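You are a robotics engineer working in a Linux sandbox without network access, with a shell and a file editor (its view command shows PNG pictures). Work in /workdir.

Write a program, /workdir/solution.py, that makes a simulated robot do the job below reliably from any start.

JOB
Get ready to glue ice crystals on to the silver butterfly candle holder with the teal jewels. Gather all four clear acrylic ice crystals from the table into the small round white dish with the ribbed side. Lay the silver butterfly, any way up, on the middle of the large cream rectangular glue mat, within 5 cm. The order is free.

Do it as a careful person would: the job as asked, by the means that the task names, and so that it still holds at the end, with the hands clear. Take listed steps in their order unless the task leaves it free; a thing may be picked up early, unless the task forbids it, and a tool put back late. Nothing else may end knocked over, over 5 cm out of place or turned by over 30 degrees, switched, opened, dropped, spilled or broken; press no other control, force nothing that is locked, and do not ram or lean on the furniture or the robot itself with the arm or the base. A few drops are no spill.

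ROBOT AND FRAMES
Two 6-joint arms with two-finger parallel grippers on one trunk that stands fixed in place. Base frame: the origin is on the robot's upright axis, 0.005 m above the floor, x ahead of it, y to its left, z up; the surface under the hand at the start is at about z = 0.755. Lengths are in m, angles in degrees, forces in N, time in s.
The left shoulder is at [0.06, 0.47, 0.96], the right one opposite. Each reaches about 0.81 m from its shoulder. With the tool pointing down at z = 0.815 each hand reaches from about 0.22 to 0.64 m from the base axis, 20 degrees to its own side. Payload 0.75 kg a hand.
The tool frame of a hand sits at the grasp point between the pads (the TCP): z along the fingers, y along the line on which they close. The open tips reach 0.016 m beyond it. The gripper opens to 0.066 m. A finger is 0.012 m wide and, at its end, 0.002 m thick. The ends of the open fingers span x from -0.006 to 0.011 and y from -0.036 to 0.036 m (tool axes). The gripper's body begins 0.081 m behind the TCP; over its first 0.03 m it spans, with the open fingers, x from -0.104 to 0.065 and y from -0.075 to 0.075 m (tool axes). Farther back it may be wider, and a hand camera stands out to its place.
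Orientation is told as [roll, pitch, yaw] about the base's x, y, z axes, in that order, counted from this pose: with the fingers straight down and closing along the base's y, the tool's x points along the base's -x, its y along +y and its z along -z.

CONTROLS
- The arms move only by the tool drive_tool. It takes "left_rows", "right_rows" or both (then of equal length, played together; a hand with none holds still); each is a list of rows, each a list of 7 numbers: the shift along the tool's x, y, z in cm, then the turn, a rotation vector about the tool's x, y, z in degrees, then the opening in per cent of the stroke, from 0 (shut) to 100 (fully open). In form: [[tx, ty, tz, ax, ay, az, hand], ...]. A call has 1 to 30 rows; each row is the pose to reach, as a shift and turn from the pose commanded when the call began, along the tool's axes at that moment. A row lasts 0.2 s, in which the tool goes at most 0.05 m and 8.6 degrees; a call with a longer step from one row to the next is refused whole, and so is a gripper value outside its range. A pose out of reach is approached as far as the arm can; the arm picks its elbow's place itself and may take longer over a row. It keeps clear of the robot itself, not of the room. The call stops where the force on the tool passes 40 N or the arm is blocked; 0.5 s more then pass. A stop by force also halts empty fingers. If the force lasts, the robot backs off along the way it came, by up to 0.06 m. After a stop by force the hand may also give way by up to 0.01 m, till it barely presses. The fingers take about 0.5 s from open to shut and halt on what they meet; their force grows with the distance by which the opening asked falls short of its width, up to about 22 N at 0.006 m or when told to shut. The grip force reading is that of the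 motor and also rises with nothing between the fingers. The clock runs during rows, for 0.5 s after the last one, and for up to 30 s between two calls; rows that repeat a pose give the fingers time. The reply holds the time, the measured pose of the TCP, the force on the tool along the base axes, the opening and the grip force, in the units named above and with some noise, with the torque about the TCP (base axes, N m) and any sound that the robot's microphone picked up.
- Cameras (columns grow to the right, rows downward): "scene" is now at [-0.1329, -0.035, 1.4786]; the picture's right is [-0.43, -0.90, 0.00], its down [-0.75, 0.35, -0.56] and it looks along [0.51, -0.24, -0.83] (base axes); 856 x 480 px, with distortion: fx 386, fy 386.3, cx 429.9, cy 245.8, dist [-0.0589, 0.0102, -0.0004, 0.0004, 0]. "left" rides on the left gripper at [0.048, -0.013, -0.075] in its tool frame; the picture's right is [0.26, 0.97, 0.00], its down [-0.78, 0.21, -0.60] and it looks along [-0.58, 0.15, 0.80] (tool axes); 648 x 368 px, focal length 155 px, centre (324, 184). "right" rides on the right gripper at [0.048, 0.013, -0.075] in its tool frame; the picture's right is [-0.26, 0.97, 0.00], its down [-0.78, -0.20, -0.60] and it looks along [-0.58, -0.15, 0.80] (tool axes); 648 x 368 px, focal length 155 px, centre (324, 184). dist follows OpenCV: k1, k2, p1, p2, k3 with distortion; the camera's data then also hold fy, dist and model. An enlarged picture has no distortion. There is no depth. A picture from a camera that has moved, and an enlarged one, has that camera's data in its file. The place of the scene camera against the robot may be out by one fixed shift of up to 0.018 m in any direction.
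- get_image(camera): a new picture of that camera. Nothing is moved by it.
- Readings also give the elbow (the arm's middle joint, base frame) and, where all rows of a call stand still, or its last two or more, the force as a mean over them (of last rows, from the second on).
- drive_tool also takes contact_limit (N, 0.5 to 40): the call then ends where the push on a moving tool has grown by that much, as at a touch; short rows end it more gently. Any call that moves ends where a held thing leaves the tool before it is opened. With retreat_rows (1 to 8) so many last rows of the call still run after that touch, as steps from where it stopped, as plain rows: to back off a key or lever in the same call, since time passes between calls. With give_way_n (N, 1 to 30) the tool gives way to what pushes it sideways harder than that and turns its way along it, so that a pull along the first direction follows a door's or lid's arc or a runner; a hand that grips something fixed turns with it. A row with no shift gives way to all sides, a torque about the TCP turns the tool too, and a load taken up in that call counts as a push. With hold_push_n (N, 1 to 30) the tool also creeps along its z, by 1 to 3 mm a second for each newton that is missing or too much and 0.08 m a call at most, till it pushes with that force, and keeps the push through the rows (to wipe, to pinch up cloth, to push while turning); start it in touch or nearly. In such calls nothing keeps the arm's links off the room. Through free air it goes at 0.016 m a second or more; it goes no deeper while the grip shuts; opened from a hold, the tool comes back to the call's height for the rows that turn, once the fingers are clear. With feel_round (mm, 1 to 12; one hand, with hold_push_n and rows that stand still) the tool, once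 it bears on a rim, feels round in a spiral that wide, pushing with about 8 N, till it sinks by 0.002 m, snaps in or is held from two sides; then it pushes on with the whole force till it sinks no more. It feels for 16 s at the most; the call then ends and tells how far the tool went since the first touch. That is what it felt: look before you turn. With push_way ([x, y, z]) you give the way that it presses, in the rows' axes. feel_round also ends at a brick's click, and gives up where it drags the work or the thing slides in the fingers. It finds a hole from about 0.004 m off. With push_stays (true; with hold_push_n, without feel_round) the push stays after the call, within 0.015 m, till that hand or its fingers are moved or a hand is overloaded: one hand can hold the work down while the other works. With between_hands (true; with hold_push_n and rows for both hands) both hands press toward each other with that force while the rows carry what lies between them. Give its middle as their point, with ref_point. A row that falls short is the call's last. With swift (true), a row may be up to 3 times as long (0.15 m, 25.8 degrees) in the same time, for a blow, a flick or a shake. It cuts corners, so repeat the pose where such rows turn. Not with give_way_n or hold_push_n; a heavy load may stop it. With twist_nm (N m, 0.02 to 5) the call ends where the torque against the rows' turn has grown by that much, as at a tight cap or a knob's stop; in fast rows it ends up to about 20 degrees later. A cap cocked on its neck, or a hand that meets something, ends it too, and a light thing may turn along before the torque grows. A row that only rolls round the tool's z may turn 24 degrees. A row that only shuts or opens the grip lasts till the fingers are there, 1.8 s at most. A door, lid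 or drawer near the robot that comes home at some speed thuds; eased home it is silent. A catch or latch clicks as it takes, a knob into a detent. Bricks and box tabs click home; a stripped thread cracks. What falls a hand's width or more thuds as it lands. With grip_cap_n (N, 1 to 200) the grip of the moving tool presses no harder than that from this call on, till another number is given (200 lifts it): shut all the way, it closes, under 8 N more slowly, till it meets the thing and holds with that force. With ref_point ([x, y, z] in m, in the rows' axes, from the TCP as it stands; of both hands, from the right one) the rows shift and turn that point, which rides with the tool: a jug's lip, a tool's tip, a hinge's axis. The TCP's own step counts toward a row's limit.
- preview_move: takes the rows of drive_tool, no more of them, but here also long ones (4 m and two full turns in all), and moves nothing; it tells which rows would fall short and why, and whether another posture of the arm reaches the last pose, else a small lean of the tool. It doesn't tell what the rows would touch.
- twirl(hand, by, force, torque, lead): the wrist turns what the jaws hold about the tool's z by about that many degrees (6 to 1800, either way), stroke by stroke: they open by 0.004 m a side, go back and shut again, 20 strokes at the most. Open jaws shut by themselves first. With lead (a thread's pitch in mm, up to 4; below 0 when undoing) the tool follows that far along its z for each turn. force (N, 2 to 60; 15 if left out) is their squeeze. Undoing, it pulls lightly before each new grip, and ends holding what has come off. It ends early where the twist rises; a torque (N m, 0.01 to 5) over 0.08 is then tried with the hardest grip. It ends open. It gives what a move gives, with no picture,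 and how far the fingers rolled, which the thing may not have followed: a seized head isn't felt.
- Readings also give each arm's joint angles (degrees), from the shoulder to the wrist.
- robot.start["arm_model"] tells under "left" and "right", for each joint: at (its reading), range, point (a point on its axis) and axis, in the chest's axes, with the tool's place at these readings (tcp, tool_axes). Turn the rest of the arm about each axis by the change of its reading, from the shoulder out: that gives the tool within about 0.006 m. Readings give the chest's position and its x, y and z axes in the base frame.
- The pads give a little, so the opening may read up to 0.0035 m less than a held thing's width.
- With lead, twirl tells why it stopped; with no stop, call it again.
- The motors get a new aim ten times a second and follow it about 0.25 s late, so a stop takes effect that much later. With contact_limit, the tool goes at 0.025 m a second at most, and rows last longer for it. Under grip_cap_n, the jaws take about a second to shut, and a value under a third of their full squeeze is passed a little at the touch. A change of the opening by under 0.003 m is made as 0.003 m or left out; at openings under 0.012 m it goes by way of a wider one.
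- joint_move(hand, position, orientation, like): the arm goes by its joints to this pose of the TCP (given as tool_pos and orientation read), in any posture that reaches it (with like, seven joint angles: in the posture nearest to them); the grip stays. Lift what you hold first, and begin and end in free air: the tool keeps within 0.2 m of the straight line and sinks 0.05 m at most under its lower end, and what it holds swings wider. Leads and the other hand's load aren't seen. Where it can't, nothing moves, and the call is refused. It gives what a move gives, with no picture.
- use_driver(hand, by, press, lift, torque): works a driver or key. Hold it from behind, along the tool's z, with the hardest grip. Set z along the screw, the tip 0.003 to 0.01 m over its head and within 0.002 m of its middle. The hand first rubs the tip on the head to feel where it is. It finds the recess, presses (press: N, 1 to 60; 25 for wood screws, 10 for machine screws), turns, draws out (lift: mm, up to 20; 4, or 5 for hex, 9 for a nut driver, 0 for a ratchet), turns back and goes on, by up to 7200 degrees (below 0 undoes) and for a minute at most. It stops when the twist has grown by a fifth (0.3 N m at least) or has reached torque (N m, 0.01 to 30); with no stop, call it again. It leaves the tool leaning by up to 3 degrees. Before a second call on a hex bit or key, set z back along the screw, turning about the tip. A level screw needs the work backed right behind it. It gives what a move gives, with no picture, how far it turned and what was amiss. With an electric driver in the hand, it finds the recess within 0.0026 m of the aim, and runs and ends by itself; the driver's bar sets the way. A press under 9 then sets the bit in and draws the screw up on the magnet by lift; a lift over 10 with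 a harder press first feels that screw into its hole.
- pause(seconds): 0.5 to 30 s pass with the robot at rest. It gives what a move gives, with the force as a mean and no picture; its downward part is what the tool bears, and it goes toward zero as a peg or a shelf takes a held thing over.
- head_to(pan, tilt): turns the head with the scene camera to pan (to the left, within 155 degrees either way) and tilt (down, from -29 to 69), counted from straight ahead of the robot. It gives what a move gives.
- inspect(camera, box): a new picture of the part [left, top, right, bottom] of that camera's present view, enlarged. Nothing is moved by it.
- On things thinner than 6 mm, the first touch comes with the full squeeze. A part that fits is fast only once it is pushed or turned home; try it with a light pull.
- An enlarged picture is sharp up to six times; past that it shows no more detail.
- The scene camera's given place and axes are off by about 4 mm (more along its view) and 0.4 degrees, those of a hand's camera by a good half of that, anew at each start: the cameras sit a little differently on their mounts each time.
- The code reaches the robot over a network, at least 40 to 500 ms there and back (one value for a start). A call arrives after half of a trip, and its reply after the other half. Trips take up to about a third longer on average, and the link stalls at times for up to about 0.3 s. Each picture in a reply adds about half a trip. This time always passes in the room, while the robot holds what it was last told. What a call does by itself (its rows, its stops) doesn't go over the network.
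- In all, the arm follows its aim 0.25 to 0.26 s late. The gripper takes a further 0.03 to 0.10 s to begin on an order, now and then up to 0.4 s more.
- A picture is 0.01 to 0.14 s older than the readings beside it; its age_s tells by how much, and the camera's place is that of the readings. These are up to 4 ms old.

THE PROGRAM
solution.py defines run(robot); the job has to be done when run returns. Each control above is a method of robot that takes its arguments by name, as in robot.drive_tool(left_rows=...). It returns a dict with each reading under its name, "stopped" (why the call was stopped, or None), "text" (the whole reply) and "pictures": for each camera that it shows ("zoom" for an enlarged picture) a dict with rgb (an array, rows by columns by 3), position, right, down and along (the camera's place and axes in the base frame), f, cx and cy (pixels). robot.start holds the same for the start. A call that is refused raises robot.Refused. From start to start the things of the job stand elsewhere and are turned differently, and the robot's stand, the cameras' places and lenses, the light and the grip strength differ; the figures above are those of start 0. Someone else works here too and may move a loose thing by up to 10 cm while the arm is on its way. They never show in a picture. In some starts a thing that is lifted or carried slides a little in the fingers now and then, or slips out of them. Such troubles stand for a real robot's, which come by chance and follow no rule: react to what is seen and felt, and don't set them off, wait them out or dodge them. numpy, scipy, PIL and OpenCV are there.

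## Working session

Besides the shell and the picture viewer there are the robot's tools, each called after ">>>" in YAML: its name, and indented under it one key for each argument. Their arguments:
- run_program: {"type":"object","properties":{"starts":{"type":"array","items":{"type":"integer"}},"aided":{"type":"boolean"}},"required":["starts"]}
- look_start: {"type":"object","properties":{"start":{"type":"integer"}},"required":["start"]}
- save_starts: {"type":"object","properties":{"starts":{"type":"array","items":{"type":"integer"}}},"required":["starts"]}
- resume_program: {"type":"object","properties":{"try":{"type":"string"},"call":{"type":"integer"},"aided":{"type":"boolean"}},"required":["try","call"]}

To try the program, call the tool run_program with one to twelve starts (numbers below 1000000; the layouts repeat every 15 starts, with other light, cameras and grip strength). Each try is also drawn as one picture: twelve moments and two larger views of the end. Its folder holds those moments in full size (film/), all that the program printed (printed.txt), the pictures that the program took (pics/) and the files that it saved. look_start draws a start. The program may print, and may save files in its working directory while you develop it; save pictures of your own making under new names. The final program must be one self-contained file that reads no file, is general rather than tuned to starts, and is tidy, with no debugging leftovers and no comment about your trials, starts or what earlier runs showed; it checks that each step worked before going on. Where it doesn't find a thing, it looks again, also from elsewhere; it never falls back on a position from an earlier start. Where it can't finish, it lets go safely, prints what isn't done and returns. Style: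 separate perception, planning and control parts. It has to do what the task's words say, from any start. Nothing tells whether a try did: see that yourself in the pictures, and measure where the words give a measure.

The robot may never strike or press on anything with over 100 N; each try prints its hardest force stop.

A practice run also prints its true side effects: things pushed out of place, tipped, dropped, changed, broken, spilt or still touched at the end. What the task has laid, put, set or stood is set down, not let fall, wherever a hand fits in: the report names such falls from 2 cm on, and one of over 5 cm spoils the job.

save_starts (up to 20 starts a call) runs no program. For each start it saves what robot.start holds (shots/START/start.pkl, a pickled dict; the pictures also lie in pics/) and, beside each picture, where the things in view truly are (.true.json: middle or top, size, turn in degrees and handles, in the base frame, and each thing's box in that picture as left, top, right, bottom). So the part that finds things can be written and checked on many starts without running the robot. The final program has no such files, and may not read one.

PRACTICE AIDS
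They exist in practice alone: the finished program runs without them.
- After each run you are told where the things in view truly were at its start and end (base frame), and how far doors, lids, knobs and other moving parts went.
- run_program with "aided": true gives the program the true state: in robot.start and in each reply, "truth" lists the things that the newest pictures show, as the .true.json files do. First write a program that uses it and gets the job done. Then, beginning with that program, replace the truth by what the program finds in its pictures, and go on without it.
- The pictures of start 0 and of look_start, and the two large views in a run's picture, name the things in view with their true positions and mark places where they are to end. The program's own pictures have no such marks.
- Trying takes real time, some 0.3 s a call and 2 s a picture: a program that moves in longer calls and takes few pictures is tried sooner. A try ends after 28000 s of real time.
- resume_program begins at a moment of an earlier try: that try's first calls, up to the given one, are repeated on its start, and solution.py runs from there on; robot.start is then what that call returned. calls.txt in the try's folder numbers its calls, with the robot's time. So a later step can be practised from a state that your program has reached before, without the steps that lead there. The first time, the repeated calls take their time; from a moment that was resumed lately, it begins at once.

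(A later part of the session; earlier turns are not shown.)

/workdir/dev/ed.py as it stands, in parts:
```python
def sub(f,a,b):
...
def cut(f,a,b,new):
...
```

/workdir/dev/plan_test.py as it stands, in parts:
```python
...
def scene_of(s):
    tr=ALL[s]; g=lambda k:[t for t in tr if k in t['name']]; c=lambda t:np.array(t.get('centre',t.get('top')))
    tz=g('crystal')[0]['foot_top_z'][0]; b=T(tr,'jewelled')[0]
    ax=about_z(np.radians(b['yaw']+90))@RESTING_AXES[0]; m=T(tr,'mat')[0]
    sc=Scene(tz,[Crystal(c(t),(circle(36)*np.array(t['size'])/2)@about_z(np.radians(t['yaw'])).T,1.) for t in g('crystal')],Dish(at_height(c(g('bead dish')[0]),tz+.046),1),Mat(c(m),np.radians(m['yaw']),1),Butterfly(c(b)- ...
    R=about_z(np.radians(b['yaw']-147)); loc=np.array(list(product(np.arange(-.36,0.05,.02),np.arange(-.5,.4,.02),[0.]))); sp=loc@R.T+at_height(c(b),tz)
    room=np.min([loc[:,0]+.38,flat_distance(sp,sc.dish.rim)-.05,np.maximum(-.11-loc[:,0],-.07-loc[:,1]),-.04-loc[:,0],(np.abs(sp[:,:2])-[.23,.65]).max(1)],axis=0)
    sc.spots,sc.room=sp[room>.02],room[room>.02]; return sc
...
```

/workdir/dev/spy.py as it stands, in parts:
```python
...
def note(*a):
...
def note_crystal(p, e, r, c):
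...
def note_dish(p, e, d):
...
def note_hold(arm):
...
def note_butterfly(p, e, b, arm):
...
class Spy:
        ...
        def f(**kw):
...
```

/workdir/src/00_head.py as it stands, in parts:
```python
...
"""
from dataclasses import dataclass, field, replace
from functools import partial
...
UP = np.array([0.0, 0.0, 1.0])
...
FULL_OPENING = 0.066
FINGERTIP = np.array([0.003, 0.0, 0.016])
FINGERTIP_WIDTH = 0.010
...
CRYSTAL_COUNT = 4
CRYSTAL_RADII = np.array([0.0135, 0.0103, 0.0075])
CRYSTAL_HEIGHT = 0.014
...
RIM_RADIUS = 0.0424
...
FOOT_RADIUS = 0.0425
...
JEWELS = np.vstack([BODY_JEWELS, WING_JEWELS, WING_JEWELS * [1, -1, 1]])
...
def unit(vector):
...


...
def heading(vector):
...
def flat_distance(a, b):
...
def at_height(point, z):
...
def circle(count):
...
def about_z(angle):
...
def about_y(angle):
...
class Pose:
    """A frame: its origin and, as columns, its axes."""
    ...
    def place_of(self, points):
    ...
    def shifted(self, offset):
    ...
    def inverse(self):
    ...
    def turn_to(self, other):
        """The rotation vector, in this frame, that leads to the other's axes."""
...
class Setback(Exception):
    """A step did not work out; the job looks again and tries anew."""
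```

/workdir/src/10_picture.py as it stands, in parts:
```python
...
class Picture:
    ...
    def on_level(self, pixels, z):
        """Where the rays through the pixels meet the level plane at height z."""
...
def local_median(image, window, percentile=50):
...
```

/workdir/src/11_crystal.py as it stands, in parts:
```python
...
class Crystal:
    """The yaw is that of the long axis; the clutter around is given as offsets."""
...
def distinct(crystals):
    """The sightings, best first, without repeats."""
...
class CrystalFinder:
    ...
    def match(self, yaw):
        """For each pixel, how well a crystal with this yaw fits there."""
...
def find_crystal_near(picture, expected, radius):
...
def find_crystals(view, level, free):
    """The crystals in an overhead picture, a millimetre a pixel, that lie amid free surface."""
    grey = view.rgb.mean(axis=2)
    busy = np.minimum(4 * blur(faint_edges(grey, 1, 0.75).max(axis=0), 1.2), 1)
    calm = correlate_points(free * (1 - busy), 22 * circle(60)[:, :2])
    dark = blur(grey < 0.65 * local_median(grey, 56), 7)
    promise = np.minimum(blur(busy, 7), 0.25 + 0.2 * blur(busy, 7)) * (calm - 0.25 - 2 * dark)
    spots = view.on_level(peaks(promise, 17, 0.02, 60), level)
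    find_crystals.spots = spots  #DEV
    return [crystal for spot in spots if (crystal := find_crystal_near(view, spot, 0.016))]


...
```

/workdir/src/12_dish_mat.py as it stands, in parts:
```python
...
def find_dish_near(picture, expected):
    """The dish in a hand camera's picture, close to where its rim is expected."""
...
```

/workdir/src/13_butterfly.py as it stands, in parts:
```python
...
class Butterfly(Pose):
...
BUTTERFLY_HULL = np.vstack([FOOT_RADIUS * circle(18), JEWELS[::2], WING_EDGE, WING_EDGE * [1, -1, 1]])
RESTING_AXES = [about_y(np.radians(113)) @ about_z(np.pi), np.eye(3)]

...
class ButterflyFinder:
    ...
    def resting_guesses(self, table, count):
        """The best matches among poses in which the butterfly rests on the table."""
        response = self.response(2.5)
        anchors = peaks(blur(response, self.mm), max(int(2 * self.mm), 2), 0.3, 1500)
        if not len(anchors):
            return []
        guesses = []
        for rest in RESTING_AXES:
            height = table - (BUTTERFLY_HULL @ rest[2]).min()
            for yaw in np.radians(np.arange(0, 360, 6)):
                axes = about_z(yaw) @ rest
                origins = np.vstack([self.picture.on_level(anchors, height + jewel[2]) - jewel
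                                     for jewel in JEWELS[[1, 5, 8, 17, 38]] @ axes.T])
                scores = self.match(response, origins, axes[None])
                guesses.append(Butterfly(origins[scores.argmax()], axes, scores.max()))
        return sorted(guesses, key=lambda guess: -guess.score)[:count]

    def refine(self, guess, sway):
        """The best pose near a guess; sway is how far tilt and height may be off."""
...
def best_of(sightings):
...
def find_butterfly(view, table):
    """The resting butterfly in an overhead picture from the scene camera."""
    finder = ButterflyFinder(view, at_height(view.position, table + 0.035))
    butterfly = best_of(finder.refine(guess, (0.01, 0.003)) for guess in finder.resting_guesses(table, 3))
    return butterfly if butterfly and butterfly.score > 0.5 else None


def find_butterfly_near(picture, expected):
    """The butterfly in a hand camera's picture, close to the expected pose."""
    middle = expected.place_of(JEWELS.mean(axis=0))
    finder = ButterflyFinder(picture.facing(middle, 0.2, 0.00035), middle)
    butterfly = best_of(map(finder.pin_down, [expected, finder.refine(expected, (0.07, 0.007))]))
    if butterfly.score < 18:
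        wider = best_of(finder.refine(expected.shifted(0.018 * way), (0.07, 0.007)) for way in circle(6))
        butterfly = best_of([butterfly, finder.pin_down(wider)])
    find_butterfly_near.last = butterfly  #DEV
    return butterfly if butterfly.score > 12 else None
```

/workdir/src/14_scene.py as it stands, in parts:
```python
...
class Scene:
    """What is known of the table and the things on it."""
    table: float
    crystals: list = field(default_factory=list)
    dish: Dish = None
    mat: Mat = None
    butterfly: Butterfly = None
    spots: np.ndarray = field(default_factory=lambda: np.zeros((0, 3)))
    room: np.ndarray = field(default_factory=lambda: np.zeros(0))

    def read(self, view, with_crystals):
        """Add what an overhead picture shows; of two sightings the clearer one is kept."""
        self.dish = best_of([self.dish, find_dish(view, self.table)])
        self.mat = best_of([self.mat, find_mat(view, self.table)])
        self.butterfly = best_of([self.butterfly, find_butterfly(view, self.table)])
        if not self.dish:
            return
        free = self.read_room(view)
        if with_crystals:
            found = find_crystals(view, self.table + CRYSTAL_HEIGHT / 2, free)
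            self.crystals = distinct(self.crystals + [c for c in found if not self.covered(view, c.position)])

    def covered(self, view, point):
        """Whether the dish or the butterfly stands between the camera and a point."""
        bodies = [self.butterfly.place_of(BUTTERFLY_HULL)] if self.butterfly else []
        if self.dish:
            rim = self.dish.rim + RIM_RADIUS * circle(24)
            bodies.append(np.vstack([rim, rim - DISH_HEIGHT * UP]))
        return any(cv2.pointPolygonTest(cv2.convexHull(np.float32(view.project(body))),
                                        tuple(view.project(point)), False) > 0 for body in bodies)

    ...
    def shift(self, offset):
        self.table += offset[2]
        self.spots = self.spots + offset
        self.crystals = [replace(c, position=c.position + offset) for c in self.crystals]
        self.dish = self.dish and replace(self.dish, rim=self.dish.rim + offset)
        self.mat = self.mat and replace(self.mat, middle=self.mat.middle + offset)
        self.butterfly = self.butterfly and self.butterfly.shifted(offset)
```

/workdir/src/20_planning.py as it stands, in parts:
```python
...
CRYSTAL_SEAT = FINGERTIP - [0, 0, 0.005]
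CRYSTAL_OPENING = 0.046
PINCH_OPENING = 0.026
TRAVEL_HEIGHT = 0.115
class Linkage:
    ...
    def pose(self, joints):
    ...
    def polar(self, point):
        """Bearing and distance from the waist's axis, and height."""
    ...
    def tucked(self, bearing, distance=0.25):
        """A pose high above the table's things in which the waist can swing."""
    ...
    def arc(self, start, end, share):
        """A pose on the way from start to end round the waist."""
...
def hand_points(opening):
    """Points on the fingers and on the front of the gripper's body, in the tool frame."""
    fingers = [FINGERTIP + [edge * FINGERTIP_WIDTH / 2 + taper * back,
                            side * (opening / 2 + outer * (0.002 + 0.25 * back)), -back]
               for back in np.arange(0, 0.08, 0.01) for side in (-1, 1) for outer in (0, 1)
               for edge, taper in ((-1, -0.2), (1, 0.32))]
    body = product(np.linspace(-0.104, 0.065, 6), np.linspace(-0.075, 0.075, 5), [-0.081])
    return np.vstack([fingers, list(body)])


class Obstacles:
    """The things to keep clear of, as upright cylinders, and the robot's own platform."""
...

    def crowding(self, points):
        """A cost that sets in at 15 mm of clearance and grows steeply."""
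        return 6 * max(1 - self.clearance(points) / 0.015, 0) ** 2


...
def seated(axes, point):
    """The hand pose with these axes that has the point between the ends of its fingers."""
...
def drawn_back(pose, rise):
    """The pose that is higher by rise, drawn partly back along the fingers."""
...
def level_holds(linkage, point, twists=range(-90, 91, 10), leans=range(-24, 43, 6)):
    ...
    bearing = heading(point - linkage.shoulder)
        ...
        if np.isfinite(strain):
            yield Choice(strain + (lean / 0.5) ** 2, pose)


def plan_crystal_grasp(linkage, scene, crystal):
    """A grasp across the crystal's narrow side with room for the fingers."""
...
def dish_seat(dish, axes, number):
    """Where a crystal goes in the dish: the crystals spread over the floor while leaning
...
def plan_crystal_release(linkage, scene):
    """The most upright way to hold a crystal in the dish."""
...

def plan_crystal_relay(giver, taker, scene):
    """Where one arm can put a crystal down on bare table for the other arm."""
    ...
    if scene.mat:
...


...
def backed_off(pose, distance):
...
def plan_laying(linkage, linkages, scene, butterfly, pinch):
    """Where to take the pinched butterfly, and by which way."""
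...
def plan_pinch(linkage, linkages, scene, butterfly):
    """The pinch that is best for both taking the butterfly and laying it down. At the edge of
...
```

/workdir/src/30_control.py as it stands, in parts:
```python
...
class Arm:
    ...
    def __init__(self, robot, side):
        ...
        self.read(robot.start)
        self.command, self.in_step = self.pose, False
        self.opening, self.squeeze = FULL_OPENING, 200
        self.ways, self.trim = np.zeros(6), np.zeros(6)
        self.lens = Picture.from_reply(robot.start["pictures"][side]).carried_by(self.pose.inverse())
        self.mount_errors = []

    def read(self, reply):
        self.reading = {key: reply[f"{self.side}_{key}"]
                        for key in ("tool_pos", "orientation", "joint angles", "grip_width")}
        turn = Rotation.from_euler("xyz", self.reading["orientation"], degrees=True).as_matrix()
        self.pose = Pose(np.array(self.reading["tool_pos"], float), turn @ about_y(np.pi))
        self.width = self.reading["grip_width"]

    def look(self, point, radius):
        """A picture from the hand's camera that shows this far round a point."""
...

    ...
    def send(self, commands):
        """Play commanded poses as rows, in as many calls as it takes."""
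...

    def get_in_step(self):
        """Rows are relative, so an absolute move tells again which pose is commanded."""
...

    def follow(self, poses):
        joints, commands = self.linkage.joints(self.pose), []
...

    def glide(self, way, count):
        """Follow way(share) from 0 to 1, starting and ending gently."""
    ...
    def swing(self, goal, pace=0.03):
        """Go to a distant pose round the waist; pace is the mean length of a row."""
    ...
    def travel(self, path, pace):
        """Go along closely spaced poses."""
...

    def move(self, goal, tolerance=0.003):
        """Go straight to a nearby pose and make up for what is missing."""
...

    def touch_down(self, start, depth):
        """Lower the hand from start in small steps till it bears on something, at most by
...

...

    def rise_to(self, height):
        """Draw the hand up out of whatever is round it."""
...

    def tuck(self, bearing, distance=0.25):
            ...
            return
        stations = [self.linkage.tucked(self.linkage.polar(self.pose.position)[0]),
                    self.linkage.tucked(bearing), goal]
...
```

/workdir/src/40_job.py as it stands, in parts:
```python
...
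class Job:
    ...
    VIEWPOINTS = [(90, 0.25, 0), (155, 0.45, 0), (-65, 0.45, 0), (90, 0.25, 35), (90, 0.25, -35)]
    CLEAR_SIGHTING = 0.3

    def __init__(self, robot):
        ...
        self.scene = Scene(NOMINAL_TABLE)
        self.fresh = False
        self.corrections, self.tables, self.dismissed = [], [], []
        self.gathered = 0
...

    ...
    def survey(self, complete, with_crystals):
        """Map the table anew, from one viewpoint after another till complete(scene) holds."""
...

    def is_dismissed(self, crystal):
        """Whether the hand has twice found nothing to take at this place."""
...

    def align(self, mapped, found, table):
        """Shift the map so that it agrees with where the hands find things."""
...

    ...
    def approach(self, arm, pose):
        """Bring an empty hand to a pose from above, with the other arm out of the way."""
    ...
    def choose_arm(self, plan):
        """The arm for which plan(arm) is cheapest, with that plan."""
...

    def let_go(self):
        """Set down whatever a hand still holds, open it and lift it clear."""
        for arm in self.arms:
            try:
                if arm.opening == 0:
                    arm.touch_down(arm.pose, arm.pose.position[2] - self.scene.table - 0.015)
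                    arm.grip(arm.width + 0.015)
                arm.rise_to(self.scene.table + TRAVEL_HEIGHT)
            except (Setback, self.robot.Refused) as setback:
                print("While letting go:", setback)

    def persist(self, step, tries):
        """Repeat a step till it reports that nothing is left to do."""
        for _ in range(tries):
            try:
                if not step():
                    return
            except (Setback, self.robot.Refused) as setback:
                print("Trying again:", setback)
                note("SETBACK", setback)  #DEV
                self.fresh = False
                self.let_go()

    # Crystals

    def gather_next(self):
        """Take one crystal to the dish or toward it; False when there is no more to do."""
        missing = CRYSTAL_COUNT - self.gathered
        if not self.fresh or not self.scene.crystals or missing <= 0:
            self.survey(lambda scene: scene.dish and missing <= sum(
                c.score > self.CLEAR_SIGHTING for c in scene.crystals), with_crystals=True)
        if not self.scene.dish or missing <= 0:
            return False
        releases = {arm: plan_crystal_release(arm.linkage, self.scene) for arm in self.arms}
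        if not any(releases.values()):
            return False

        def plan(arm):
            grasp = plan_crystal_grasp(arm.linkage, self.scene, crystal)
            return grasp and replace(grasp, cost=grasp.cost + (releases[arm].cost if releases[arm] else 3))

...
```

```bash
cd /workdir/dev && python3 - <<'E'
from ed import *
sub('11_crystal.py','local_median(grey, 56), 7)','local_median(grey, 56), 4)')
# butterfly: one resting pose, looser fit as a second resort
sub('13_butterfly.py','RESTING_AXES = [about_y(np.radians(113)) @ about_z(np.pi), np.eye(3)]','RESTING_AXES = about_y(np.radians(113)) @ about_z(np.pi)')
cut('13_butterfly.py','        guesses = []\n','        return sorted(guesses','''        height = table - (BUTTERFLY_HULL @ RESTING_AXES[2]).min()
        guesses = []
        for yaw in np.radians(np.arange(0, 360, 6)):
            axes = about_z(yaw) @ RESTING_AXES
            origins = np.vstack([self.picture.on_level(anchors, height + jewel[2]) - jewel
                                 for jewel in JEWELS[[1, 5, 8, 17, 38]] @ axes.T])
            scores = self.match(response, origins, axes[None])
            guesses.append(Butterfly(origins[scores.argmax()], axes, scores.max()))
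''')
cut('13_butterfly.py','    butterfly = best_of(finder.refine(guess, (0.01','def find_butterfly_near','''    guesses = finder.resting_guesses(table, 3)
    for sway in ((0.01, 0.003), (0.2, 0.003)):
        butterfly = best_of(finder.refine(guess, sway) for guess in guesses)
        if butterfly and butterfly.score > 0.6:
            return butterfly
    return None


''')
s=open('plan_test.py').read().replace('RESTING_AXES[0]','RESTING_AXES').replace("(circle(36)*np.array(t['size'])/2)@about_z(np.radians(t['yaw'])).T","np.radians(t['yaw'])"); open('plan_test.py','w').write(s)
# planning
sub('20_planning.py','(lean / 0.5) ** 2','(lean / 0.42) ** 2')
sub('20_planning.py','''    fingers = [FINGERTIP + [edge * FINGERTIP_WIDTH / 2 + taper * back,
                            side * (opening / 2 + outer * (0.002 + 0.25 * back)), -back]
               for back in np.arange(0, 0.08, 0.01) for side in (-1, 1) for outer in (0, 1)
               for edge, taper in ((-1, -0.2), (1, 0.32))]''','''    fingers = [FINGERTIP + [edge * max(FINGERTIP_WIDTH / 2 + taper * back, 0.0085),
                            side * (opening / 2 + outer * (0.002 + 0.25 * back)), -back]
               for back in np.arange(0, 0.08, 0.01) for side in (-1, 1) for outer in (0, 1)
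               for edge, taper in ((-1, 0.2), (1, 0.32))]''')
sub('20_planning.py','''    def crowding(self, points):''','''    def lift_needed(self, points):
        """How far points have to rise to pass over what is near them."""
        gaps = flat_distance(points[:, None], self.cylinders) - self.cylinders[:, 3]
        tops = self.cylinders[:, 2] + 0.018 - np.maximum(gaps - 0.025, 0)
        return np.max(tops - points[:, None, 2], initial=0.0)

    def crowding(self, points):''')
sub('20_planning.py','def plan_crystal_relay(','''def plan_crystal_carry(linkage, scene, start, end):
    """The way from above one hold to above another, no higher than the things on it require."""
    obstacles = Obstacles(scene.dish, scene.butterfly, scene.crystals)
    hand = hand_points(2 * CRYSTAL_RADII[0])
    start, end = drawn_back(start, 0.028), drawn_back(end, 0.028)
    low = [linkage.arc(start, end, share) for share in np.linspace(0, 1, 25)]
    return [pose.shifted(obstacles.lift_needed(pose.place_of(hand)) * UP) for pose in low]


def plan_crystal_relay(''')
# control
sub('30_control.py','''        self.opening, self.squeeze = FULL_OPENING, 200
''','''        self.opening, self.squeeze, self.holding = FULL_OPENING, 200, False
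''')
sub('30_control.py','''                self.command, self.in_step = self.pose, False
                raise''','''                self.command, self.in_step = self.pose, False
                self.holding = self.holding and "left the tool" not in reply["stopped"]
                raise''')
cut('30_control.py','    def get_in_step','    def follow','''    def get_in_step(self, pose):
        """Rows are relative, so it takes an absolute move to know which pose is commanded."""
        orientation = Rotation.from_matrix(pose.axes @ about_y(np.pi)).as_euler("xyz", degrees=True)
        try:
            reply = self.robot.joint_move(hand=self.side, position=pose.position.tolist(),
                                          orientation=orientation.tolist(), like=self.joint_angles)
        except self.robot.Refused:
            return
        self.read(reply)
        self.in_step = not reply["stopped"]
        self.command = pose if self.in_step else self.pose
        self.ways, self.trim = np.zeros(6), np.zeros(6)

''')
cut('30_control.py','    def read(self, reply):','    def look','''    def read(self, reply):
        turn = Rotation.from_euler("xyz", reply[f"{self.side}_orientation"], degrees=True).as_matrix()
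        self.pose = Pose(np.array(reply[f"{self.side}_tool_pos"], float), turn @ about_y(np.pi))
        self.joint_angles = list(reply[f"{self.side}_joint angles"])
        self.width = reply[f"{self.side}_grip_width"]

''')
cut('30_control.py','        self.trim = np.zeros(6)\n        self.glide(way','    def move','''        self.trim = np.zeros(6)
        length = sum(max(np.linalg.norm(b.position - a.position), np.linalg.norm(a.turn_to(b)) / 4)
                     for a, b in zip(path, path[1:]))
        self.glide(way, int(length / pace) + 3)

''')
cut('30_control.py','    def touch_down','    def rise_to','''    def touch_down(self, start, depth, patience=2):
        """Lower the hand from start in small steps, at most by depth, till it has borne on
        something for that many steps. Tells whether it has. The steps shrink where the arm is
        stiffer."""
        step = 0.006 * flat_distance(start.position, self.linkage.shoulder)
        heights = [self.pose.position[2]]
        while heights[0] - step * (len(heights) - 1) > start.position[2] - depth:
            self.follow([Pose(at_height(start.position, heights[0] - step * len(heights)), start.axes)])
            heights.append(self.pose.position[2])
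            if len(heights) > patience and heights[-1 - patience] - heights[-1] < 0.7 * step:
                note("   touch", step, (-np.diff(heights) * 1000).round(1), self.pose.position)  #DEV
                return True
        note("   no touch", step, (-np.diff(heights) * 1000).round(1), self.pose.position)  #DEV
        return False

    def shut(self, squeeze):
        self.opening, self.squeeze, self.holding = 0.0, squeeze, True
        self.send([self.command] * 3)
        note("   shut", self.width)  #DEV

    def open_to(self, opening):
        self.opening, self.squeeze, self.holding = min(opening, FULL_OPENING), 200, False
        self.send([self.command] * 3)
        note("   open", opening, self.width)  #DEV

''')
cut('30_control.py','        stations = [',None,'''        drawn_in = self.linkage.tucked(self.linkage.polar(self.pose.position)[0])
        if not self.in_step:
            self.get_in_step(drawn_in)
        for station in (drawn_in, self.linkage.tucked(bearing), goal):
            if np.linalg.norm(station.position - self.pose.position) > 0.03:
                self.swing(station)


''')
sub('14_scene.py','''    def covered(self''','''    def in_dish(self, point):
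        return flat_distance(point, self.dish.rim) < RIM_RADIUS

    def covered(self''')
sub('14_scene.py','''            self.crystals = distinct(self.crystals + [c for c in found if not self.covered(view, c.position)])
''','''            behind_dish = self.dish.rim + 0.068 * unit(at_height(self.dish.rim - view.position, 0))
            self.crystals = distinct(self.crystals + [c for c in found if not self.covered(view, c.position)])
            self.blind_spot = at_height(behind_dish, self.table + CRYSTAL_HEIGHT / 2)
''')
sub('14_scene.py','''    spots: np.ndarray''','''    blind_spot: np.ndarray = field(default_factory=lambda: np.zeros(3))
    spots: np.ndarray''')
sub('14_scene.py','self.spots = self.spots + offset','self.spots, self.blind_spot = self.spots + offset, self.blind_spot + offset')

cut('40_job.py','    def let_go(self):',None,'''    def let_go(self):
        """Set down whatever a hand still holds, open it and lift it clear."""
        for arm in self.arms:
            if arm.holding:
                with suppress(Setback, self.robot.Refused):
                    arm.touch_down(arm.pose, arm.pose.position[2] - self.scene.table, patience=4)
            with suppress(Setback, self.robot.Refused):
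                if arm.opening == 0:
                    arm.open_to(arm.width + 0.015)
                arm.rise_to(self.scene.table + TRAVEL_HEIGHT)

    def persist(self, step, tries):
        """Repeat a step till it reports that nothing is left to do."""
        for _ in range(tries):
            try:
                if not step():
                    return
            except (Setback, self.robot.Refused) as setback:
                print("Trying again:", setback)
                note("SETBACK", setback)  #DEV
                self.fresh = False
                self.let_go()

    # Crystals

    def crystals_to_try(self):
        """Clear sightings come first. While crystals are missing, doubtful sightings and the
        scene camera's blind spot follow."""
        def clear(scene):
            return [c for c in scene.crystals if c.score > self.CLEAR_SIGHTING]

        missing = self.gathered < CRYSTAL_COUNT
        if not (self.fresh and (clear(self.scene) or self.searching)):
            self.survey(lambda scene: scene.dish and (clear(scene) or not missing), with_crystals=True)
            self.searching = missing and not clear(self.scene)
        if not self.scene.dish:
            return []
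        if not self.searching:
            return clear(self.scene)
        hidden = Crystal(self.scene.blind_spot, 0.0, 0.0)
        return [c for c in self.scene.crystals + [hidden] if not self.is_dismissed(c)]

    def gather_next(self):
        """Take one crystal to the dish or toward it; False when there is no more to do."""
        def plan(crystal, arm):
            grasp = plan_crystal_grasp(arm.linkage, self.scene, crystal)
            onward = grasp and self.plan_delivery(arm)
            return onward and replace(grasp, cost=grasp.cost + onward.cost)

        for crystal in self.crystals_to_try():
            arm, grasp = self.choose_arm(partial(plan, crystal))
            self.scene.crystals = [c for c in self.scene.crystals if c is not crystal]
            note("CRYSTAL", arm and arm.side, crystal.position, crystal.score, grasp and grasp.cost)  #DEV
            if arm:
                self.approach(arm, drawn_back(grasp.pose, 0.085))
            sighted = arm and self.sight_crystal(arm, crystal.position, 0.045)
            if sighted:
                self.searching = False
                self.deliver(arm, self.pick_crystal(arm, crystal, sighted))
            else:
                self.dismiss(crystal)
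            return True
        return False

    def plan_delivery(self, arm):
        """How an arm gets rid of a crystal: in the dish, or where the other arm can take it."""
        release = plan_crystal_release(arm.linkage, self.scene)
        taker = next(other.linkage for other in self.arms if other is not arm)
        if release or not plan_crystal_release(taker, self.scene):
            return release
        relay = plan_crystal_relay(arm.linkage, taker, self.scene)
        return relay and replace(relay, cost=relay.cost + 3)

    def sight_crystal(self, arm, expected, radius):
        picture = arm.look(expected, radius + 0.025)
        crystal = find_crystal_near(picture, expected, radius)
        note_crystal(picture, expected, radius, crystal)  #DEV
        return crystal if crystal and not self.scene.in_dish(crystal.position) else None

    def pick_crystal(self, arm, mapped, crystal):
        """Grasp a crystal that the hand has sighted; gives the pose of the grasp."""
        plan = plan_crystal_grasp(arm.linkage, self.scene, crystal)
        if not plan:
            self.dismiss(mapped)
            raise Setback("no room to grasp a crystal")
        axes, gap = plan.pose.axes, 0.018 if self.tables else 0.028
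        arm.opening = CRYSTAL_OPENING
        arm.move(drawn_back(plan.pose, 0.06), 0.008)
        crystal = self.sight_crystal(arm, crystal.position, 0.025)
        if not crystal:
            self.dismiss(mapped)
            raise Setback("a crystal is gone from under the hand")
        above = seated(axes, crystal.position + gap * UP)
        arm.move(above, 0.002)
        if not arm.touch_down(above, gap + 0.03):
            self.dismiss(mapped)
            raise Setback("no table under the fingers")
        table = arm.pose.place_of(hand_points(arm.width))[:, 2].min() - 0.001
        level = min(table, np.median(self.tables or [table]) + 0.002) + CRYSTAL_HEIGHT / 2
        seat = arm.pose.place_of(CRYSTAL_SEAT) + 0.0015 * UP
        crystal = self.sight_crystal(arm, at_height(seat, level), 0.025) or crystal
        arm.move(seated(axes, at_height(crystal.position + 0.005 * axes[:, 2], seat[2])), 0.0012)
        arm.shut(squeeze=10)
        note_hold(arm)  #DEV
        if not 0.011 < arm.width < 0.031:
            arm.open_to(CRYSTAL_OPENING)
            raise Setback("the fingers missed a crystal")
        self.scene.crystals = [c for c in self.scene.crystals
                               if flat_distance(c.position, crystal.position) > 0.018]
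        self.align(mapped.position, crystal.position, table)
        return arm.pose

    def carry_crystal(self, arm, goal):
        path = plan_crystal_carry(arm.linkage, self.scene, arm.pose, goal)
        arm.move(path[0], 0.008)
        arm.travel(path, pace=0.02)
        if arm.width < 0.008:
            arm.holding = False
            raise Setback("a crystal slipped out")

    def deliver(self, arm, origin):
        """Take the held crystal on; if that fails, put it back."""
        try:
            delivery = self.plan_delivery(arm)
            if not delivery:
                raise Setback("nowhere to take a crystal")
            if self.scene.in_dish(delivery.pose.place_of(CRYSTAL_SEAT)):
                self.put_in_dish(arm)
            else:
                self.carry_crystal(arm, delivery.pose)
                self.put_on_table(arm, delivery.pose)
        except Setback:
            if arm.holding:
                arm.rise_to(origin.position[2] + 0.065)
                arm.swing(drawn_back(origin, 0.065), pace=0.02)
                self.put_on_table(arm, origin)
            elif arm.opening == 0 and self.scene.in_dish(arm.pose.place_of(CRYSTAL_SEAT)):
                self.gathered += 1
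            raise

    def find_way_into_dish(self, arm):
        """Hold the crystal over the dish as the hand's camera sees it; gives the pose inside."""
        for _ in range(3):
            mapped, release = self.scene.dish, plan_crystal_release(arm.linkage, self.scene)
            if not release:
                break
            axes = release.pose.axes
            self.carry_crystal(arm, seated(axes, dish_seat(mapped, axes, self.gathered)))
            picture = arm.look(mapped.rim, 0.075)
            dish = find_dish_near(picture, mapped.rim)
            note_dish(picture, mapped.rim, dish)  #DEV
            if not dish:
                break
            self.scene.dish = replace(dish, rim=at_height(dish.rim, mapped.rim[2]))
            if flat_distance(dish.rim, mapped.rim) < 0.02:
                return seated(axes, dish_seat(dish, axes, self.gathered))
        raise Setback("the dish is not where it was mapped")

    def put_in_dish(self, arm):
        inside = self.find_way_into_dish(arm)
        gap = 0.024 if self.gathered else 0.012
        arm.move(inside.shifted(0.05 * UP))
        arm.move(inside.shifted(gap * UP))
        arm.touch_down(inside.shifted(gap * UP), gap + 0.004)
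        arm.open_to(arm.width + 0.007)
        self.gathered += 1
        arm.rise_to(inside.position[2] + 0.035)
        arm.open_to(arm.opening + 0.01)

    def put_on_table(self, arm, pose):
        above = pose.shifted(0.014 * UP)
        arm.move(above)
        arm.touch_down(above, 0.035)
        arm.open_to(CRYSTAL_OPENING)
        self.scene.crystals.insert(0, Crystal(pose.place_of(CRYSTAL_SEAT), heading(pose.axes[:, 0]), 1.0))

    # The butterfly

    def lay_butterfly(self):
        """Check where the butterfly lies and, unless that is the mat's middle, take it there
        or toward it; False when there is no more to do."""
        if not (self.fresh and self.scene.butterfly and self.scene.mat):
            self.survey(lambda scene: scene.butterfly and scene.mat and scene.dish, with_crystals=False)
        scene = self.scene
        if not (scene.butterfly and scene.mat):
            return False
        off = flat_distance(scene.butterfly.middle, scene.mat.middle)
        self.butterfly_laid = off < 0.045
        note("BUTTERFLY off", off)  #DEV
        if off < 0.032:
            return False
        arm, pinch = self.choose_arm(
            lambda arm: plan_pinch(arm.linkage, self.linkages, scene, scene.butterfly))
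        if not arm:
            return False
        self.fresh = self.butterfly_laid = False
        self.carry_butterfly(arm, self.pinch_butterfly(arm, pinch))
        return True

    @staticmethod
    def sight_butterfly(arm, expected):
        picture = arm.look(expected.place_of([0.02, 0, 0.05]), 0.08)
        butterfly = find_butterfly_near(picture, expected)
        note_butterfly(picture, expected, butterfly, arm)  #DEV
        if not butterfly or flat_distance(butterfly.position, expected.position) > 0.04:
            raise Setback("the butterfly is not where it was expected")
        return butterfly

    def pinch_butterfly(self, arm, pinch):
        """Close in on the foot in stages, looking before each; gives the butterfly as held."""
        butterfly = self.scene.butterfly
        self.approach(arm, drawn_back(butterfly @ pinch.meeting, 0.06))
        arm.opening = PINCH_OPENING
        for gap, tolerance in ((0.028, 0.003), (0.006, 0.0015), (0, 0.001)):
            butterfly = self.sight_butterfly(arm, butterfly)
            arm.move(backed_off(butterfly @ pinch.meeting, gap), tolerance)
        arm.shut(squeeze=30)
        butterfly = self.sight_butterfly(arm, arm.pose @ pinch.holding.inverse())
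        if np.linalg.norm(arm.pose.place_of(FINGERTIP) - butterfly.position) > FOOT_RADIUS:
            raise Setback("the fingers missed the butterfly's foot")
        return butterfly

    def carry_butterfly(self, arm, butterfly):
        pinch = butterfly.inverse() @ arm.pose
        laying = plan_laying(arm.linkage, self.linkages, self.scene, butterfly, pinch)
        if not laying:
            raise Setback("no way to carry the butterfly")
        note("  laying", laying.cost, laying.pose.position, laying.path[6].position)  #DEV
        arm.move(laying.path[0], 0.005)
        self.sight_butterfly(arm, arm.pose @ pinch.inverse())
        arm.travel(laying.path, pace=0.015)
        with suppress(Setback): self.sight_butterfly(arm, arm.pose @ pinch.inverse())  #DEV
        above = laying.pose.shifted(0.016 * UP)
        arm.move(above)
        arm.touch_down(above, 0.04)
        arm.open_to(PINCH_OPENING)
        arm.move(backed_off(arm.pose, 0.02), 0.008)

    def report(self):
        if self.gathered < CRYSTAL_COUNT:
            print(f"Not done: only {self.gathered} of {CRYSTAL_COUNT} crystals are known to be in the dish.")
        if not self.butterfly_laid:
            print("Not done: the butterfly was not seen on the middle of the mat.")
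        if self.gathered >= CRYSTAL_COUNT and self.butterfly_laid:
            print("Done: the crystals are in the dish and the butterfly lies on the mat.")

    def do(self):
        self.persist(self.gather_next, tries=20)
        self.persist(self.lay_butterfly, tries=8)
        if self.gathered < CRYSTAL_COUNT:
            # The butterfly may have hidden a crystal or left no room for the fingers.
            self.dismissed, self.fresh = [], False
            self.persist(self.gather_next, tries=8)
        self.persist(self.park, tries=3)
        self.report()


def run(robot):
    robot = Spy(robot)  #DEV
    Job(robot).do()
''')
cut('40_job.py','    def is_dismissed','    def align','''    def dismiss(self, crystal):
        """Note that the hand found nothing to take. A clear sighting gets a second chance, after
        a new survey, since the crystal may have been moved."""
        clear = crystal.score > self.CLEAR_SIGHTING
        self.dismissed += [crystal.position - self.head.correction] * (1 if clear else 2)
        self.fresh = self.fresh and not clear

    def is_dismissed(self, crystal):
        return sum(flat_distance(crystal.position, spot + self.head.correction) < 0.015
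                   for spot in self.dismissed) >= 2

''')
sub('40_job.py','CLEAR_SIGHTING = 0.3','CLEAR_SIGHTING = 0.65')
sub('40_job.py','        self.fresh = False\n        self.corrections','        self.fresh = self.searching = False\n        self.corrections')
sub('00_head.py','from dataclasses','from contextlib import suppress\nfrom dataclasses')
sub('20_planning.py','''    start, end = drawn_back(start, 0.028), drawn_back(end, 0.028)
''','''    start, end = (drawn_back(pose, max(scene.table + 0.044 - pose.position[2], 0)) for pose in (start, end))
''')
E
cd .. && python3 dev/build.py && cat > dev/sum.py <<'E'
import sys,glob,re
for d in sorted(sum((glob.glob('/workdir/runs/'+p) for p in sys.argv[1:]),[])):
    L=open(d+'/log.txt').read().splitlines(); f=lambda pat:[float(x) for l in L for x in re.findall(pat,l)]
    mn=lambda a:'%.2f'%min(a) if a else '-'
    print(d.split('/')[-1],'maps',sum('SCENE' in l for l in L),'cr',''.join(re.findall(r'CRYSTAL (.)',' '.join(L))),mn(f(r'CRYSTAL \w+ \[.*?\] ([\d.]+)')),'hand',mn(f(r'  crystal \[.*?\] \[.*?\] ([\d.]+)')),'none',sum('  crystal' in l and 'None' in l for l in L),'dish',mn(f(r'  dish \[.*?\] \[.*?\] ([\d.]+)')),'bf',mn(f(r'  butterfly \[.*?\] ([\d.]+)')),'w',[int(x*1000) for x in f(r'shut ([\d.]+)')],'off',[int(x*1000) for x in f(r'off ([\d.]+)')],'text',sum('TEXT' in l or 'REFUSED' in l for l in L))
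E
```

```text
1730 lines
```

>>> run_program:
  starts: [0,2,3,11,16,45,68,30]

```text
start 0: the program ran to its end; ended at 448 s after 280 calls; force stops 0; side effects: none; picture: runs/013_start0/film.png
truly, at the start (base frame, m): acrylic ice crystal middle [0.442, 0.069, 0.763], turned 81.0 degrees; bead dish top [0.443, -0.153, 0.763], turned -157.0 degrees; acrylic ice crystal middle [0.5, 0.061, 0.763], turned -176.0 degrees; acrylic ice crystal middle [0.337, -0.121, 0.763], turned 134.0 degrees; acrylic ice crystal middle [0.258, -0.129, 0.763], turned -57.0 degrees; jewelled butterfly candle holder middle [0.618, -0.186, 0.774], turned 147.0 degrees; silicone glue mat middle [0.33, -0.382, 0.756], turned -83.0 degrees; bead dish middle [0.443, -0.153, 0.778], turned -157.0 degrees; hot glue stick middle [0.575, -0.56, 0.867], turned -97.0 degrees; tweezers leg middle [0.581, 0.0, 0.76], turned to -0.0 degrees (shut 0.0, open 4.0); tweezers middle [0.587, -0.005, 0.76], turned 0.0 degrees; seven-stone rhinestone strip middle [0.564, 0.111, 0.757], turned -93.0 degrees; wax gem picker middle [0.604, 0.029, 0.759], turned -11.0 degrees; seven-stone rhinestone strip middle [0.584, 0.11, 0.757], turned -93.0 degrees; glue gun trigger middle [0.57, -0.6, 0.832], slid to -0.0 (shut 0.0, open 0.008); cordless glue gun middle [0.568, -0.618, 0.819], turned -97.0 degrees
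truly, at the end (base frame, m): acrylic ice crystal middle [0.447, -0.147, 0.771], turned 9.0 degrees; bead dish top [0.449, -0.146, 0.763], turned -159.0 degrees; acrylic ice crystal middle [0.428, -0.153, 0.773], turned 98.0 degrees; acrylic ice crystal middle [0.474, -0.146, 0.771], turned 23.0 degrees; acrylic ice crystal middle [0.459, -0.132, 0.776], turned -106.0 degrees; jewelled butterfly candle holder middle [0.339, -0.384, 0.775], turned 109.0 degrees; silicone glue mat middle [0.33, -0.382, 0.756], turned -83.0 degrees
truly, parts that move: tweezers leg turns from 0 (shut) to 4 (open) degrees: -0 at the start, -0 to -0 on the way, -0 at the end; glue gun trigger slides from 0 (shut) to 8 (open) mm: -0 at the start, -0 to -0 on the way, -0 at the end
Done: the crystals are in the dish and the butterfly lies on the mat.

start 2: the program ran to its end; ended at 415 s after 292 calls; force stops 0; side effects: none; picture: runs/013_start2/film.png
truly, at the start (base frame, m): acrylic ice crystal middle [0.309, 0.682, 0.771], turned -170.0 degrees; acrylic ice crystal middle [0.273, 0.77, 0.771], turned -118.0 degrees; acrylic ice crystal middle [0.405, 0.526, 0.771], turned -143.0 degrees; acrylic ice crystal middle [0.327, 0.563, 0.771], turned 32.0 degrees; jewelled butterfly candle holder middle [0.631, 0.721, 0.782], turned -160.0 degrees; silicone glue mat middle [0.616, 0.36, 0.765], turned 116.0 degrees; bead dish middle [0.516, 0.589, 0.787], turned -48.0 degrees
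truly, at the end (base frame, m): acrylic ice crystal middle [0.535, 0.565, 0.78], turned 141.0 degrees; acrylic ice crystal middle [0.516, 0.582, 0.784], turned -171.0 degrees; acrylic ice crystal middle [0.54, 0.587, 0.779], turned -166.0 degrees; acrylic ice crystal middle [0.496, 0.579, 0.779], turned 9.0 degrees; jewelled butterfly candle holder middle [0.635, 0.35, 0.784], turned -178.0 degrees; silicone glue mat middle [0.617, 0.36, 0.765], turned 116.0 degrees; gift card middle [0.232, 1.009, 0.764], turned -41.0 degrees
truly, parts that move: glue gun trigger slides from 0 (shut) to 8 (open) mm: -0 at the start, -0 to -0 on the way, -0 at the end
Done: the crystals are in the dish and the butterfly lies on the mat.

start 3: the program ran to its end; ended at 355 s after 241 calls; force stops 0; side effects: none; picture: runs/013_start3/film.png
truly, at the start (base frame, m): acrylic ice crystal middle [0.317, -0.052, 0.758], turned -38.0 degrees; bead dish top [0.425, -0.136, 0.759], turned 171.0 degrees; acrylic ice crystal middle [0.435, 0.08, 0.758], turned 20.0 degrees; acrylic ice crystal middle [0.227, -0.052, 0.758], turned 99.0 degrees; acrylic ice crystal middle [0.327, -0.15, 0.758], turned 63.0 degrees; jewelled butterfly candle holder middle [0.599, -0.205, 0.77], turned 157.0 degrees; silicone glue mat middle [0.427, -0.5, 0.752], turned 77.0 degrees; bead dish middle [0.425, -0.136, 0.774], turned 171.0 degrees; seven-stone rhinestone strip middle [0.494, 0.079, 0.752], turned -83.0 degrees; tweezers leg middle [0.53, -0.028, 0.756], turned to -0.0 degrees (shut 0.0, open 4.0); seven-stone rhinestone strip middle [0.514, 0.081, 0.752], turned -83.0 degrees; tweezers middle [0.537, -0.031, 0.756], turned 10.0 degrees; wax gem picker middle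 [0.548, 0.005, 0.755], turned -1.0 degrees; seven-stone rhinestone strip middle [0.534, 0.084, 0.752], turned -83.0 degrees; spare rhinestone sheet middle [0.544, 0.085, 0.751], turned -83.0 degrees; seven-stone rhinestone strip middle [0.553, 0.086, 0.752], turned -83.0 degrees
truly, at the end (base frame, m): acrylic ice crystal middle [0.418, -0.147, 0.766], turned -30.0 degrees; bead dish top [0.429, -0.131, 0.759], turned 169.0 degrees; acrylic ice crystal middle [0.438, -0.118, 0.766], turned 45.0 degrees; acrylic ice crystal middle [0.426, -0.135, 0.773], turned 158.0 degrees; acrylic ice crystal middle [0.454, -0.127, 0.77], turned 50.0 degrees; jewelled butterfly candle holder middle [0.426, -0.498, 0.771], turned 167.0 degrees; silicone glue mat middle [0.427, -0.501, 0.752], turned 77.0 degrees
truly, parts that move: tweezers leg turns from 0 (shut) to 4 (open) degrees: -0 at the start, -0 to -0 on the way, -0 at the end
Done: the crystals are in the dish and the butterfly lies on the mat.

start 11: the program ran to its end; ended at 418 s after 278 calls; force stops 0; side effects: none; picture: runs/013_start11/film.png
truly, at the start (base frame, m): acrylic ice crystal middle [0.745, -0.498, 0.768], turned -178.0 degrees; bead dish top [0.574, -0.506, 0.769], turned 68.0 degrees; acrylic ice crystal middle [0.667, -0.469, 0.768], turned 145.0 degrees; acrylic ice crystal middle [0.547, -0.397, 0.768], turned -117.0 degrees; acrylic ice crystal middle [0.46, -0.538, 0.768], turned 131.0 degrees; jewelled butterfly candle holder middle [0.744, -0.716, 0.779], turned 114.0 degrees; silicone glue mat middle [0.426, -0.788, 0.762], turned 172.0 degrees
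truly, at the end (base frame, m): acrylic ice crystal middle [0.588, -0.531, 0.779], turned 160.0 degrees; acrylic ice crystal middle [0.596, -0.51, 0.776], turned -177.0 degrees; acrylic ice crystal middle [0.574, -0.511, 0.786], turned -180.0 degrees; jewelled butterfly candle holder middle [0.424, -0.791, 0.781], turned 57.0 degrees; silicone glue mat middle [0.426, -0.788, 0.762], turned 172.0 degrees
truly, parts that move: tweezers leg turns from 0 (shut) to 4 (open) degrees: -0 at the start, -0 to -0 on the way, -0 at the end
Trying again: the fingers missed a crystal
Done: the crystals are in the dish and the butterfly lies on the mat.

start 16: the program ran to its end; ended at 960 s after 631 calls; force stops 0; side effects: none; picture: runs/013_start16/film.png
truly, at the start (base frame, m): acrylic ice crystal middle [0.112, 0.76, 0.769], turned 93.0 degrees; bead dish top [0.243, 0.755, 0.77], turned 2.0 degrees; acrylic ice crystal middle [0.034, 0.67, 0.769], turned 56.0 degrees; acrylic ice crystal middle [0.185, 0.614, 0.769], turned 55.0 degrees; acrylic ice crystal middle [0.272, 0.617, 0.769], turned -62.0 degrees; jewelled butterfly candle holder middle [0.278, 0.95, 0.78], turned -118.0 degrees; silicone glue mat middle [0.494, 0.679, 0.762], turned -161.0 degrees; bead dish middle [0.243, 0.755, 0.785], turned 2.0 degrees; tweezers middle [0.101, 0.903, 0.766], turned 95.0 degrees; tweezers leg middle [0.096, 0.897, 0.766], turned to -0.0 degrees (shut 0.0, open 4.0); wax gem picker middle [0.065, 0.917, 0.765], turned 84.0 degrees; seven-stone rhinestone strip middle [-0.013, 0.869, 0.763], turned 2.0 degrees; large rhinestone sheet middle [0.181, 0.939, 0.762], turned 16.0 degrees; seven-stone rhinestone strip middle [-0.013, 0.889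, 0.763], turned 2.0 degrees; seven-stone rhinestone strip middle [-0.014, 0.909, 0.763], turned 2.0 degrees; spare rhinestone sheet middle [-0.015, 0.919, 0.762], turned 2.0 degrees
truly, at the end (base frame, m): acrylic ice crystal middle [0.233, 0.757, 0.777], turned 25.0 degrees; bead dish top [0.25, 0.76, 0.77], turned 0.0 degrees; acrylic ice crystal middle [0.256, 0.761, 0.783], turned 52.0 degrees; acrylic ice crystal middle [0.185, 0.614, 0.769], turned 55.0 degrees; acrylic ice crystal middle [0.269, 0.774, 0.777], turned -136.0 degrees; jewelled butterfly candle holder middle [0.501, 0.684, 0.782], turned -136.0 degrees; silicone glue mat middle [0.494, 0.679, 0.762], turned -161.0 degrees; seven-stone rhinestone strip middle [-0.013, 0.869, 0.763], turned 2.0 degrees; tweezers leg middle [0.096, 0.897, 0.766], turned to -0.0 degrees (shut 0.0, open 4.0); bead dish middle [0.25, 0.76, 0.785], turned 0.0 degrees; tweezers middle [0.101, 0.903, 0.766], turned 95.0 degrees; seven-stone rhinestone strip middle [-0.013, 0.889, 0.763], turned 2.0 degrees; wax gem picker middle [0.065, 0.917, 0.765], turned 84.0 degrees; seven-stone rhinestone strip middle [-0.014, 0.909, 0.763], turned 2.0 degrees; three-stone rhinestone strip middle [0.168, 0.896, 0.763], turned -151.0 degrees; three-stone rhinestone strip middle [0.164, 0.901, 0.763], turned -166.0 degrees
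truly, parts that move: tweezers leg turns from 0 (shut) to 4 (open) degrees: -0 at the start, -0 to -0 on the way, -0 at the end
Not done: only 3 of 4 crystals are known to be in the dish.

start 45: the program ran to its end; ended at 562 s after 329 calls; force stops 0; side effects: none; picture: runs/013_start45/film.png
truly, at the start (base frame, m): acrylic ice crystal middle [0.388, 0.204, 0.76], turned 126.0 degrees; bead dish top [0.545, 0.048, 0.76], turned -112.0 degrees; acrylic ice crystal middle [0.434, 0.24, 0.76], turned -131.0 degrees; acrylic ice crystal middle [0.448, -0.004, 0.76], turned 179.0 degrees; acrylic ice crystal middle [0.398, -0.065, 0.76], turned -12.0 degrees; jewelled butterfly candle holder middle [0.693, 0.149, 0.771], turned -168.0 degrees; silicone glue mat middle [0.627, -0.193, 0.753], turned -38.0 degrees; seven-stone rhinestone strip middle [0.444, 0.32, 0.754], turned -48.0 degrees; seven-stone rhinestone strip middle [0.459, 0.334, 0.754], turned -48.0 degrees; tweezers leg middle [0.535, 0.254, 0.757], turned to -0.0 degrees (shut 0.0, open 4.0); tweezers middle [0.543, 0.255, 0.757], turned 45.0 degrees; wax gem picker middle [0.53, 0.291, 0.756], turned 34.0 degrees; seven-stone rhinestone strip middle [0.473, 0.347, 0.754], turned -48.0 degrees; spare rhinestone sheet middle [0.481, 0.354, 0.753], turned -48.0 degrees; seven-stone rhinestone strip middle [0.488, 0.361, 0.754], turned -48.0 degrees; bead dish middle [0.545, 0.048, 0.775], turned -112.0 degrees
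truly, at the end (base frame, m): acrylic ice crystal middle [0.528, 0.049, 0.768], turned 148.0 degrees; bead dish top [0.543, 0.043, 0.76], turned -110.0 degrees; acrylic ice crystal middle [0.562, 0.029, 0.768], turned 136.0 degrees; acrylic ice crystal middle [0.541, 0.018, 0.768], turned 100.0 degrees; acrylic ice crystal middle [0.548, 0.038, 0.775], turned 151.0 degrees; jewelled butterfly candle holder middle [0.635, -0.19, 0.772], turned -153.0 degrees; silicone glue mat middle [0.627, -0.193, 0.753], turned -38.0 degrees; sponge middle [0.237, 0.614, 0.769]; water glass middle [0.301, 0.727, 0.795], turned -52.0 degrees; ink pad middle [0.412, 0.65, 0.76], turned -52.0 degrees
truly, parts that move: tweezers leg turns from 0 (shut) to 4 (open) degrees: -0 at the start, -0 to -0 on the way, -0 at the end
Done: the crystals are in the dish and the butterfly lies on the mat.

start 68: the program ran to its end; ended at 423 s after 294 calls; force stops 0; side effects: none; picture: runs/013_start68/film.png
truly, at the start (base frame, m): acrylic ice crystal middle [0.255, 0.325, 0.761], turned 10.0 degrees; bead dish top [0.437, 0.104, 0.762], turned 156.0 degrees; acrylic ice crystal middle [0.288, 0.417, 0.761], turned -136.0 degrees; acrylic ice crystal middle [0.255, 0.264, 0.761], turned 132.0 degrees; acrylic ice crystal middle [0.293, 0.166, 0.761], turned 164.0 degrees; jewelled butterfly candle holder middle [0.546, 0.321, 0.772], turned -166.0 degrees; silicone glue mat middle [0.561, -0.063, 0.754], turned -163.0 degrees; seven-stone rhinestone strip middle [0.307, 0.499, 0.755], turned -46.0 degrees; seven-stone rhinestone strip middle [0.293, 0.485, 0.755], turned -46.0 degrees; seven-stone rhinestone strip middle [0.322, 0.513, 0.755],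 turned -46.0 degrees; bead dish middle [0.437, 0.104, 0.777], turned 156.0 degrees; spare rhinestone sheet middle [0.329, 0.52, 0.754], turned -46.0 degrees; seven-stone rhinestone strip middle [0.336, 0.527, 0.755], turned -46.0 degrees; wax gem picker middle [0.38, 0.458, 0.757], turned 36.0 degrees; seven-stone rhinestone strip middle [0.35, 0.541, 0.755], turned -46.0 degrees; tweezers leg middle [0.385, 0.422, 0.758], turned to -0.0 degrees (shut 0.0, open 4.0)
truly, at the end (base frame, m): acrylic ice crystal middle [0.456, 0.089, 0.769], turned -57.0 degrees; bead dish top [0.44, 0.104, 0.762], turned 157.0 degrees; acrylic ice crystal middle [0.462, 0.112, 0.771], turned -163.0 degrees; acrylic ice crystal middle [0.427, 0.101, 0.773], turned 129.0 degrees; acrylic ice crystal middle [0.433, 0.118, 0.769], turned 145.0 degrees; jewelled butterfly candle holder middle [0.56, -0.064, 0.774], turned 84.0 degrees; silicone glue mat middle [0.561, -0.063, 0.754], turned -163.0 degrees; sponge middle [0.077, 0.772, 0.77]; gift card middle [0.176, 0.647, 0.754], turned -47.0 degrees; water glass middle [0.137, 0.888, 0.796], turned -50.0 degrees; ink pad middle [0.251, 0.814, 0.762], turned -50.0 degrees; rubber stamp middle [0.298, 0.696, 0.786], turned -40.0 degrees; teaspoon middle [0.282, 0.591, 0.761], turned 38.0 degrees; seven-stone rhinestone strip middle [0.293, 0.485, 0.755], turned -46.0 degrees; seven-stone rhinestone strip middle [0.307, 0.499, 0.755], turned -46.0 degrees; seven-stone rhinestone strip middle [0.322, 0.513, 0.755], turned -46.0 degrees
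truly, parts that move: tweezers leg turns from 0 (shut) to 4 (open) degrees: -0 at the start, -0 to -0 on the way, -0 at the end
Done: the crystals are in the dish and the butterfly lies on the mat.

start 30: the program ran to its end; ended at 247 s after 165 calls; force stops 0; side effects: none; picture: runs/013_start30/film.png
truly, at the start (base frame, m): acrylic ice crystal middle [0.564, 0.256, 0.768], turned 81.0 degrees; bead dish top [0.565, 0.034, 0.769], turned -157.0 degrees; acrylic ice crystal middle [0.623, 0.248, 0.768], turned -176.0 degrees; acrylic ice crystal middle [0.46, 0.066, 0.768], turned 134.0 degrees; acrylic ice crystal middle [0.381, 0.058, 0.768], turned -57.0 degrees; jewelled butterfly candle holder middle [0.741, 0.001, 0.78], turned 147.0 degrees; silicone glue mat middle [0.453, -0.195, 0.762], turned -83.0 degrees; bead dish middle [0.565, 0.034, 0.784], turned -157.0 degrees; hot glue stick middle [0.698, -0.373, 0.873], turned -97.0 degrees
truly, at the end (base frame, m): acrylic ice crystal middle [0.576, 0.038, 0.781], turned 134.0 degrees; bead dish top [0.563, 0.035, 0.769], turned -158.0 degrees; acrylic ice crystal middle [0.552, 0.049, 0.776], turned 135.0 degrees; acrylic ice crystal middle [0.582, 0.019, 0.776], turned 127.0 degrees; acrylic ice crystal middle [0.558, 0.014, 0.776], turned -10.0 degrees; jewelled butterfly candle holder middle [0.741, 0.001, 0.78], turned 147.0 degrees; silicone glue mat middle [0.453, -0.195, 0.762], turned -83.0 degrees
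truly, parts that move: tweezers leg turns from 0 (shut) to 4 (open) degrees: -0 at the start, -0 to -0 on the way, -0 at the end
Not done: the butterfly was not seen on the middle of the mat.
```

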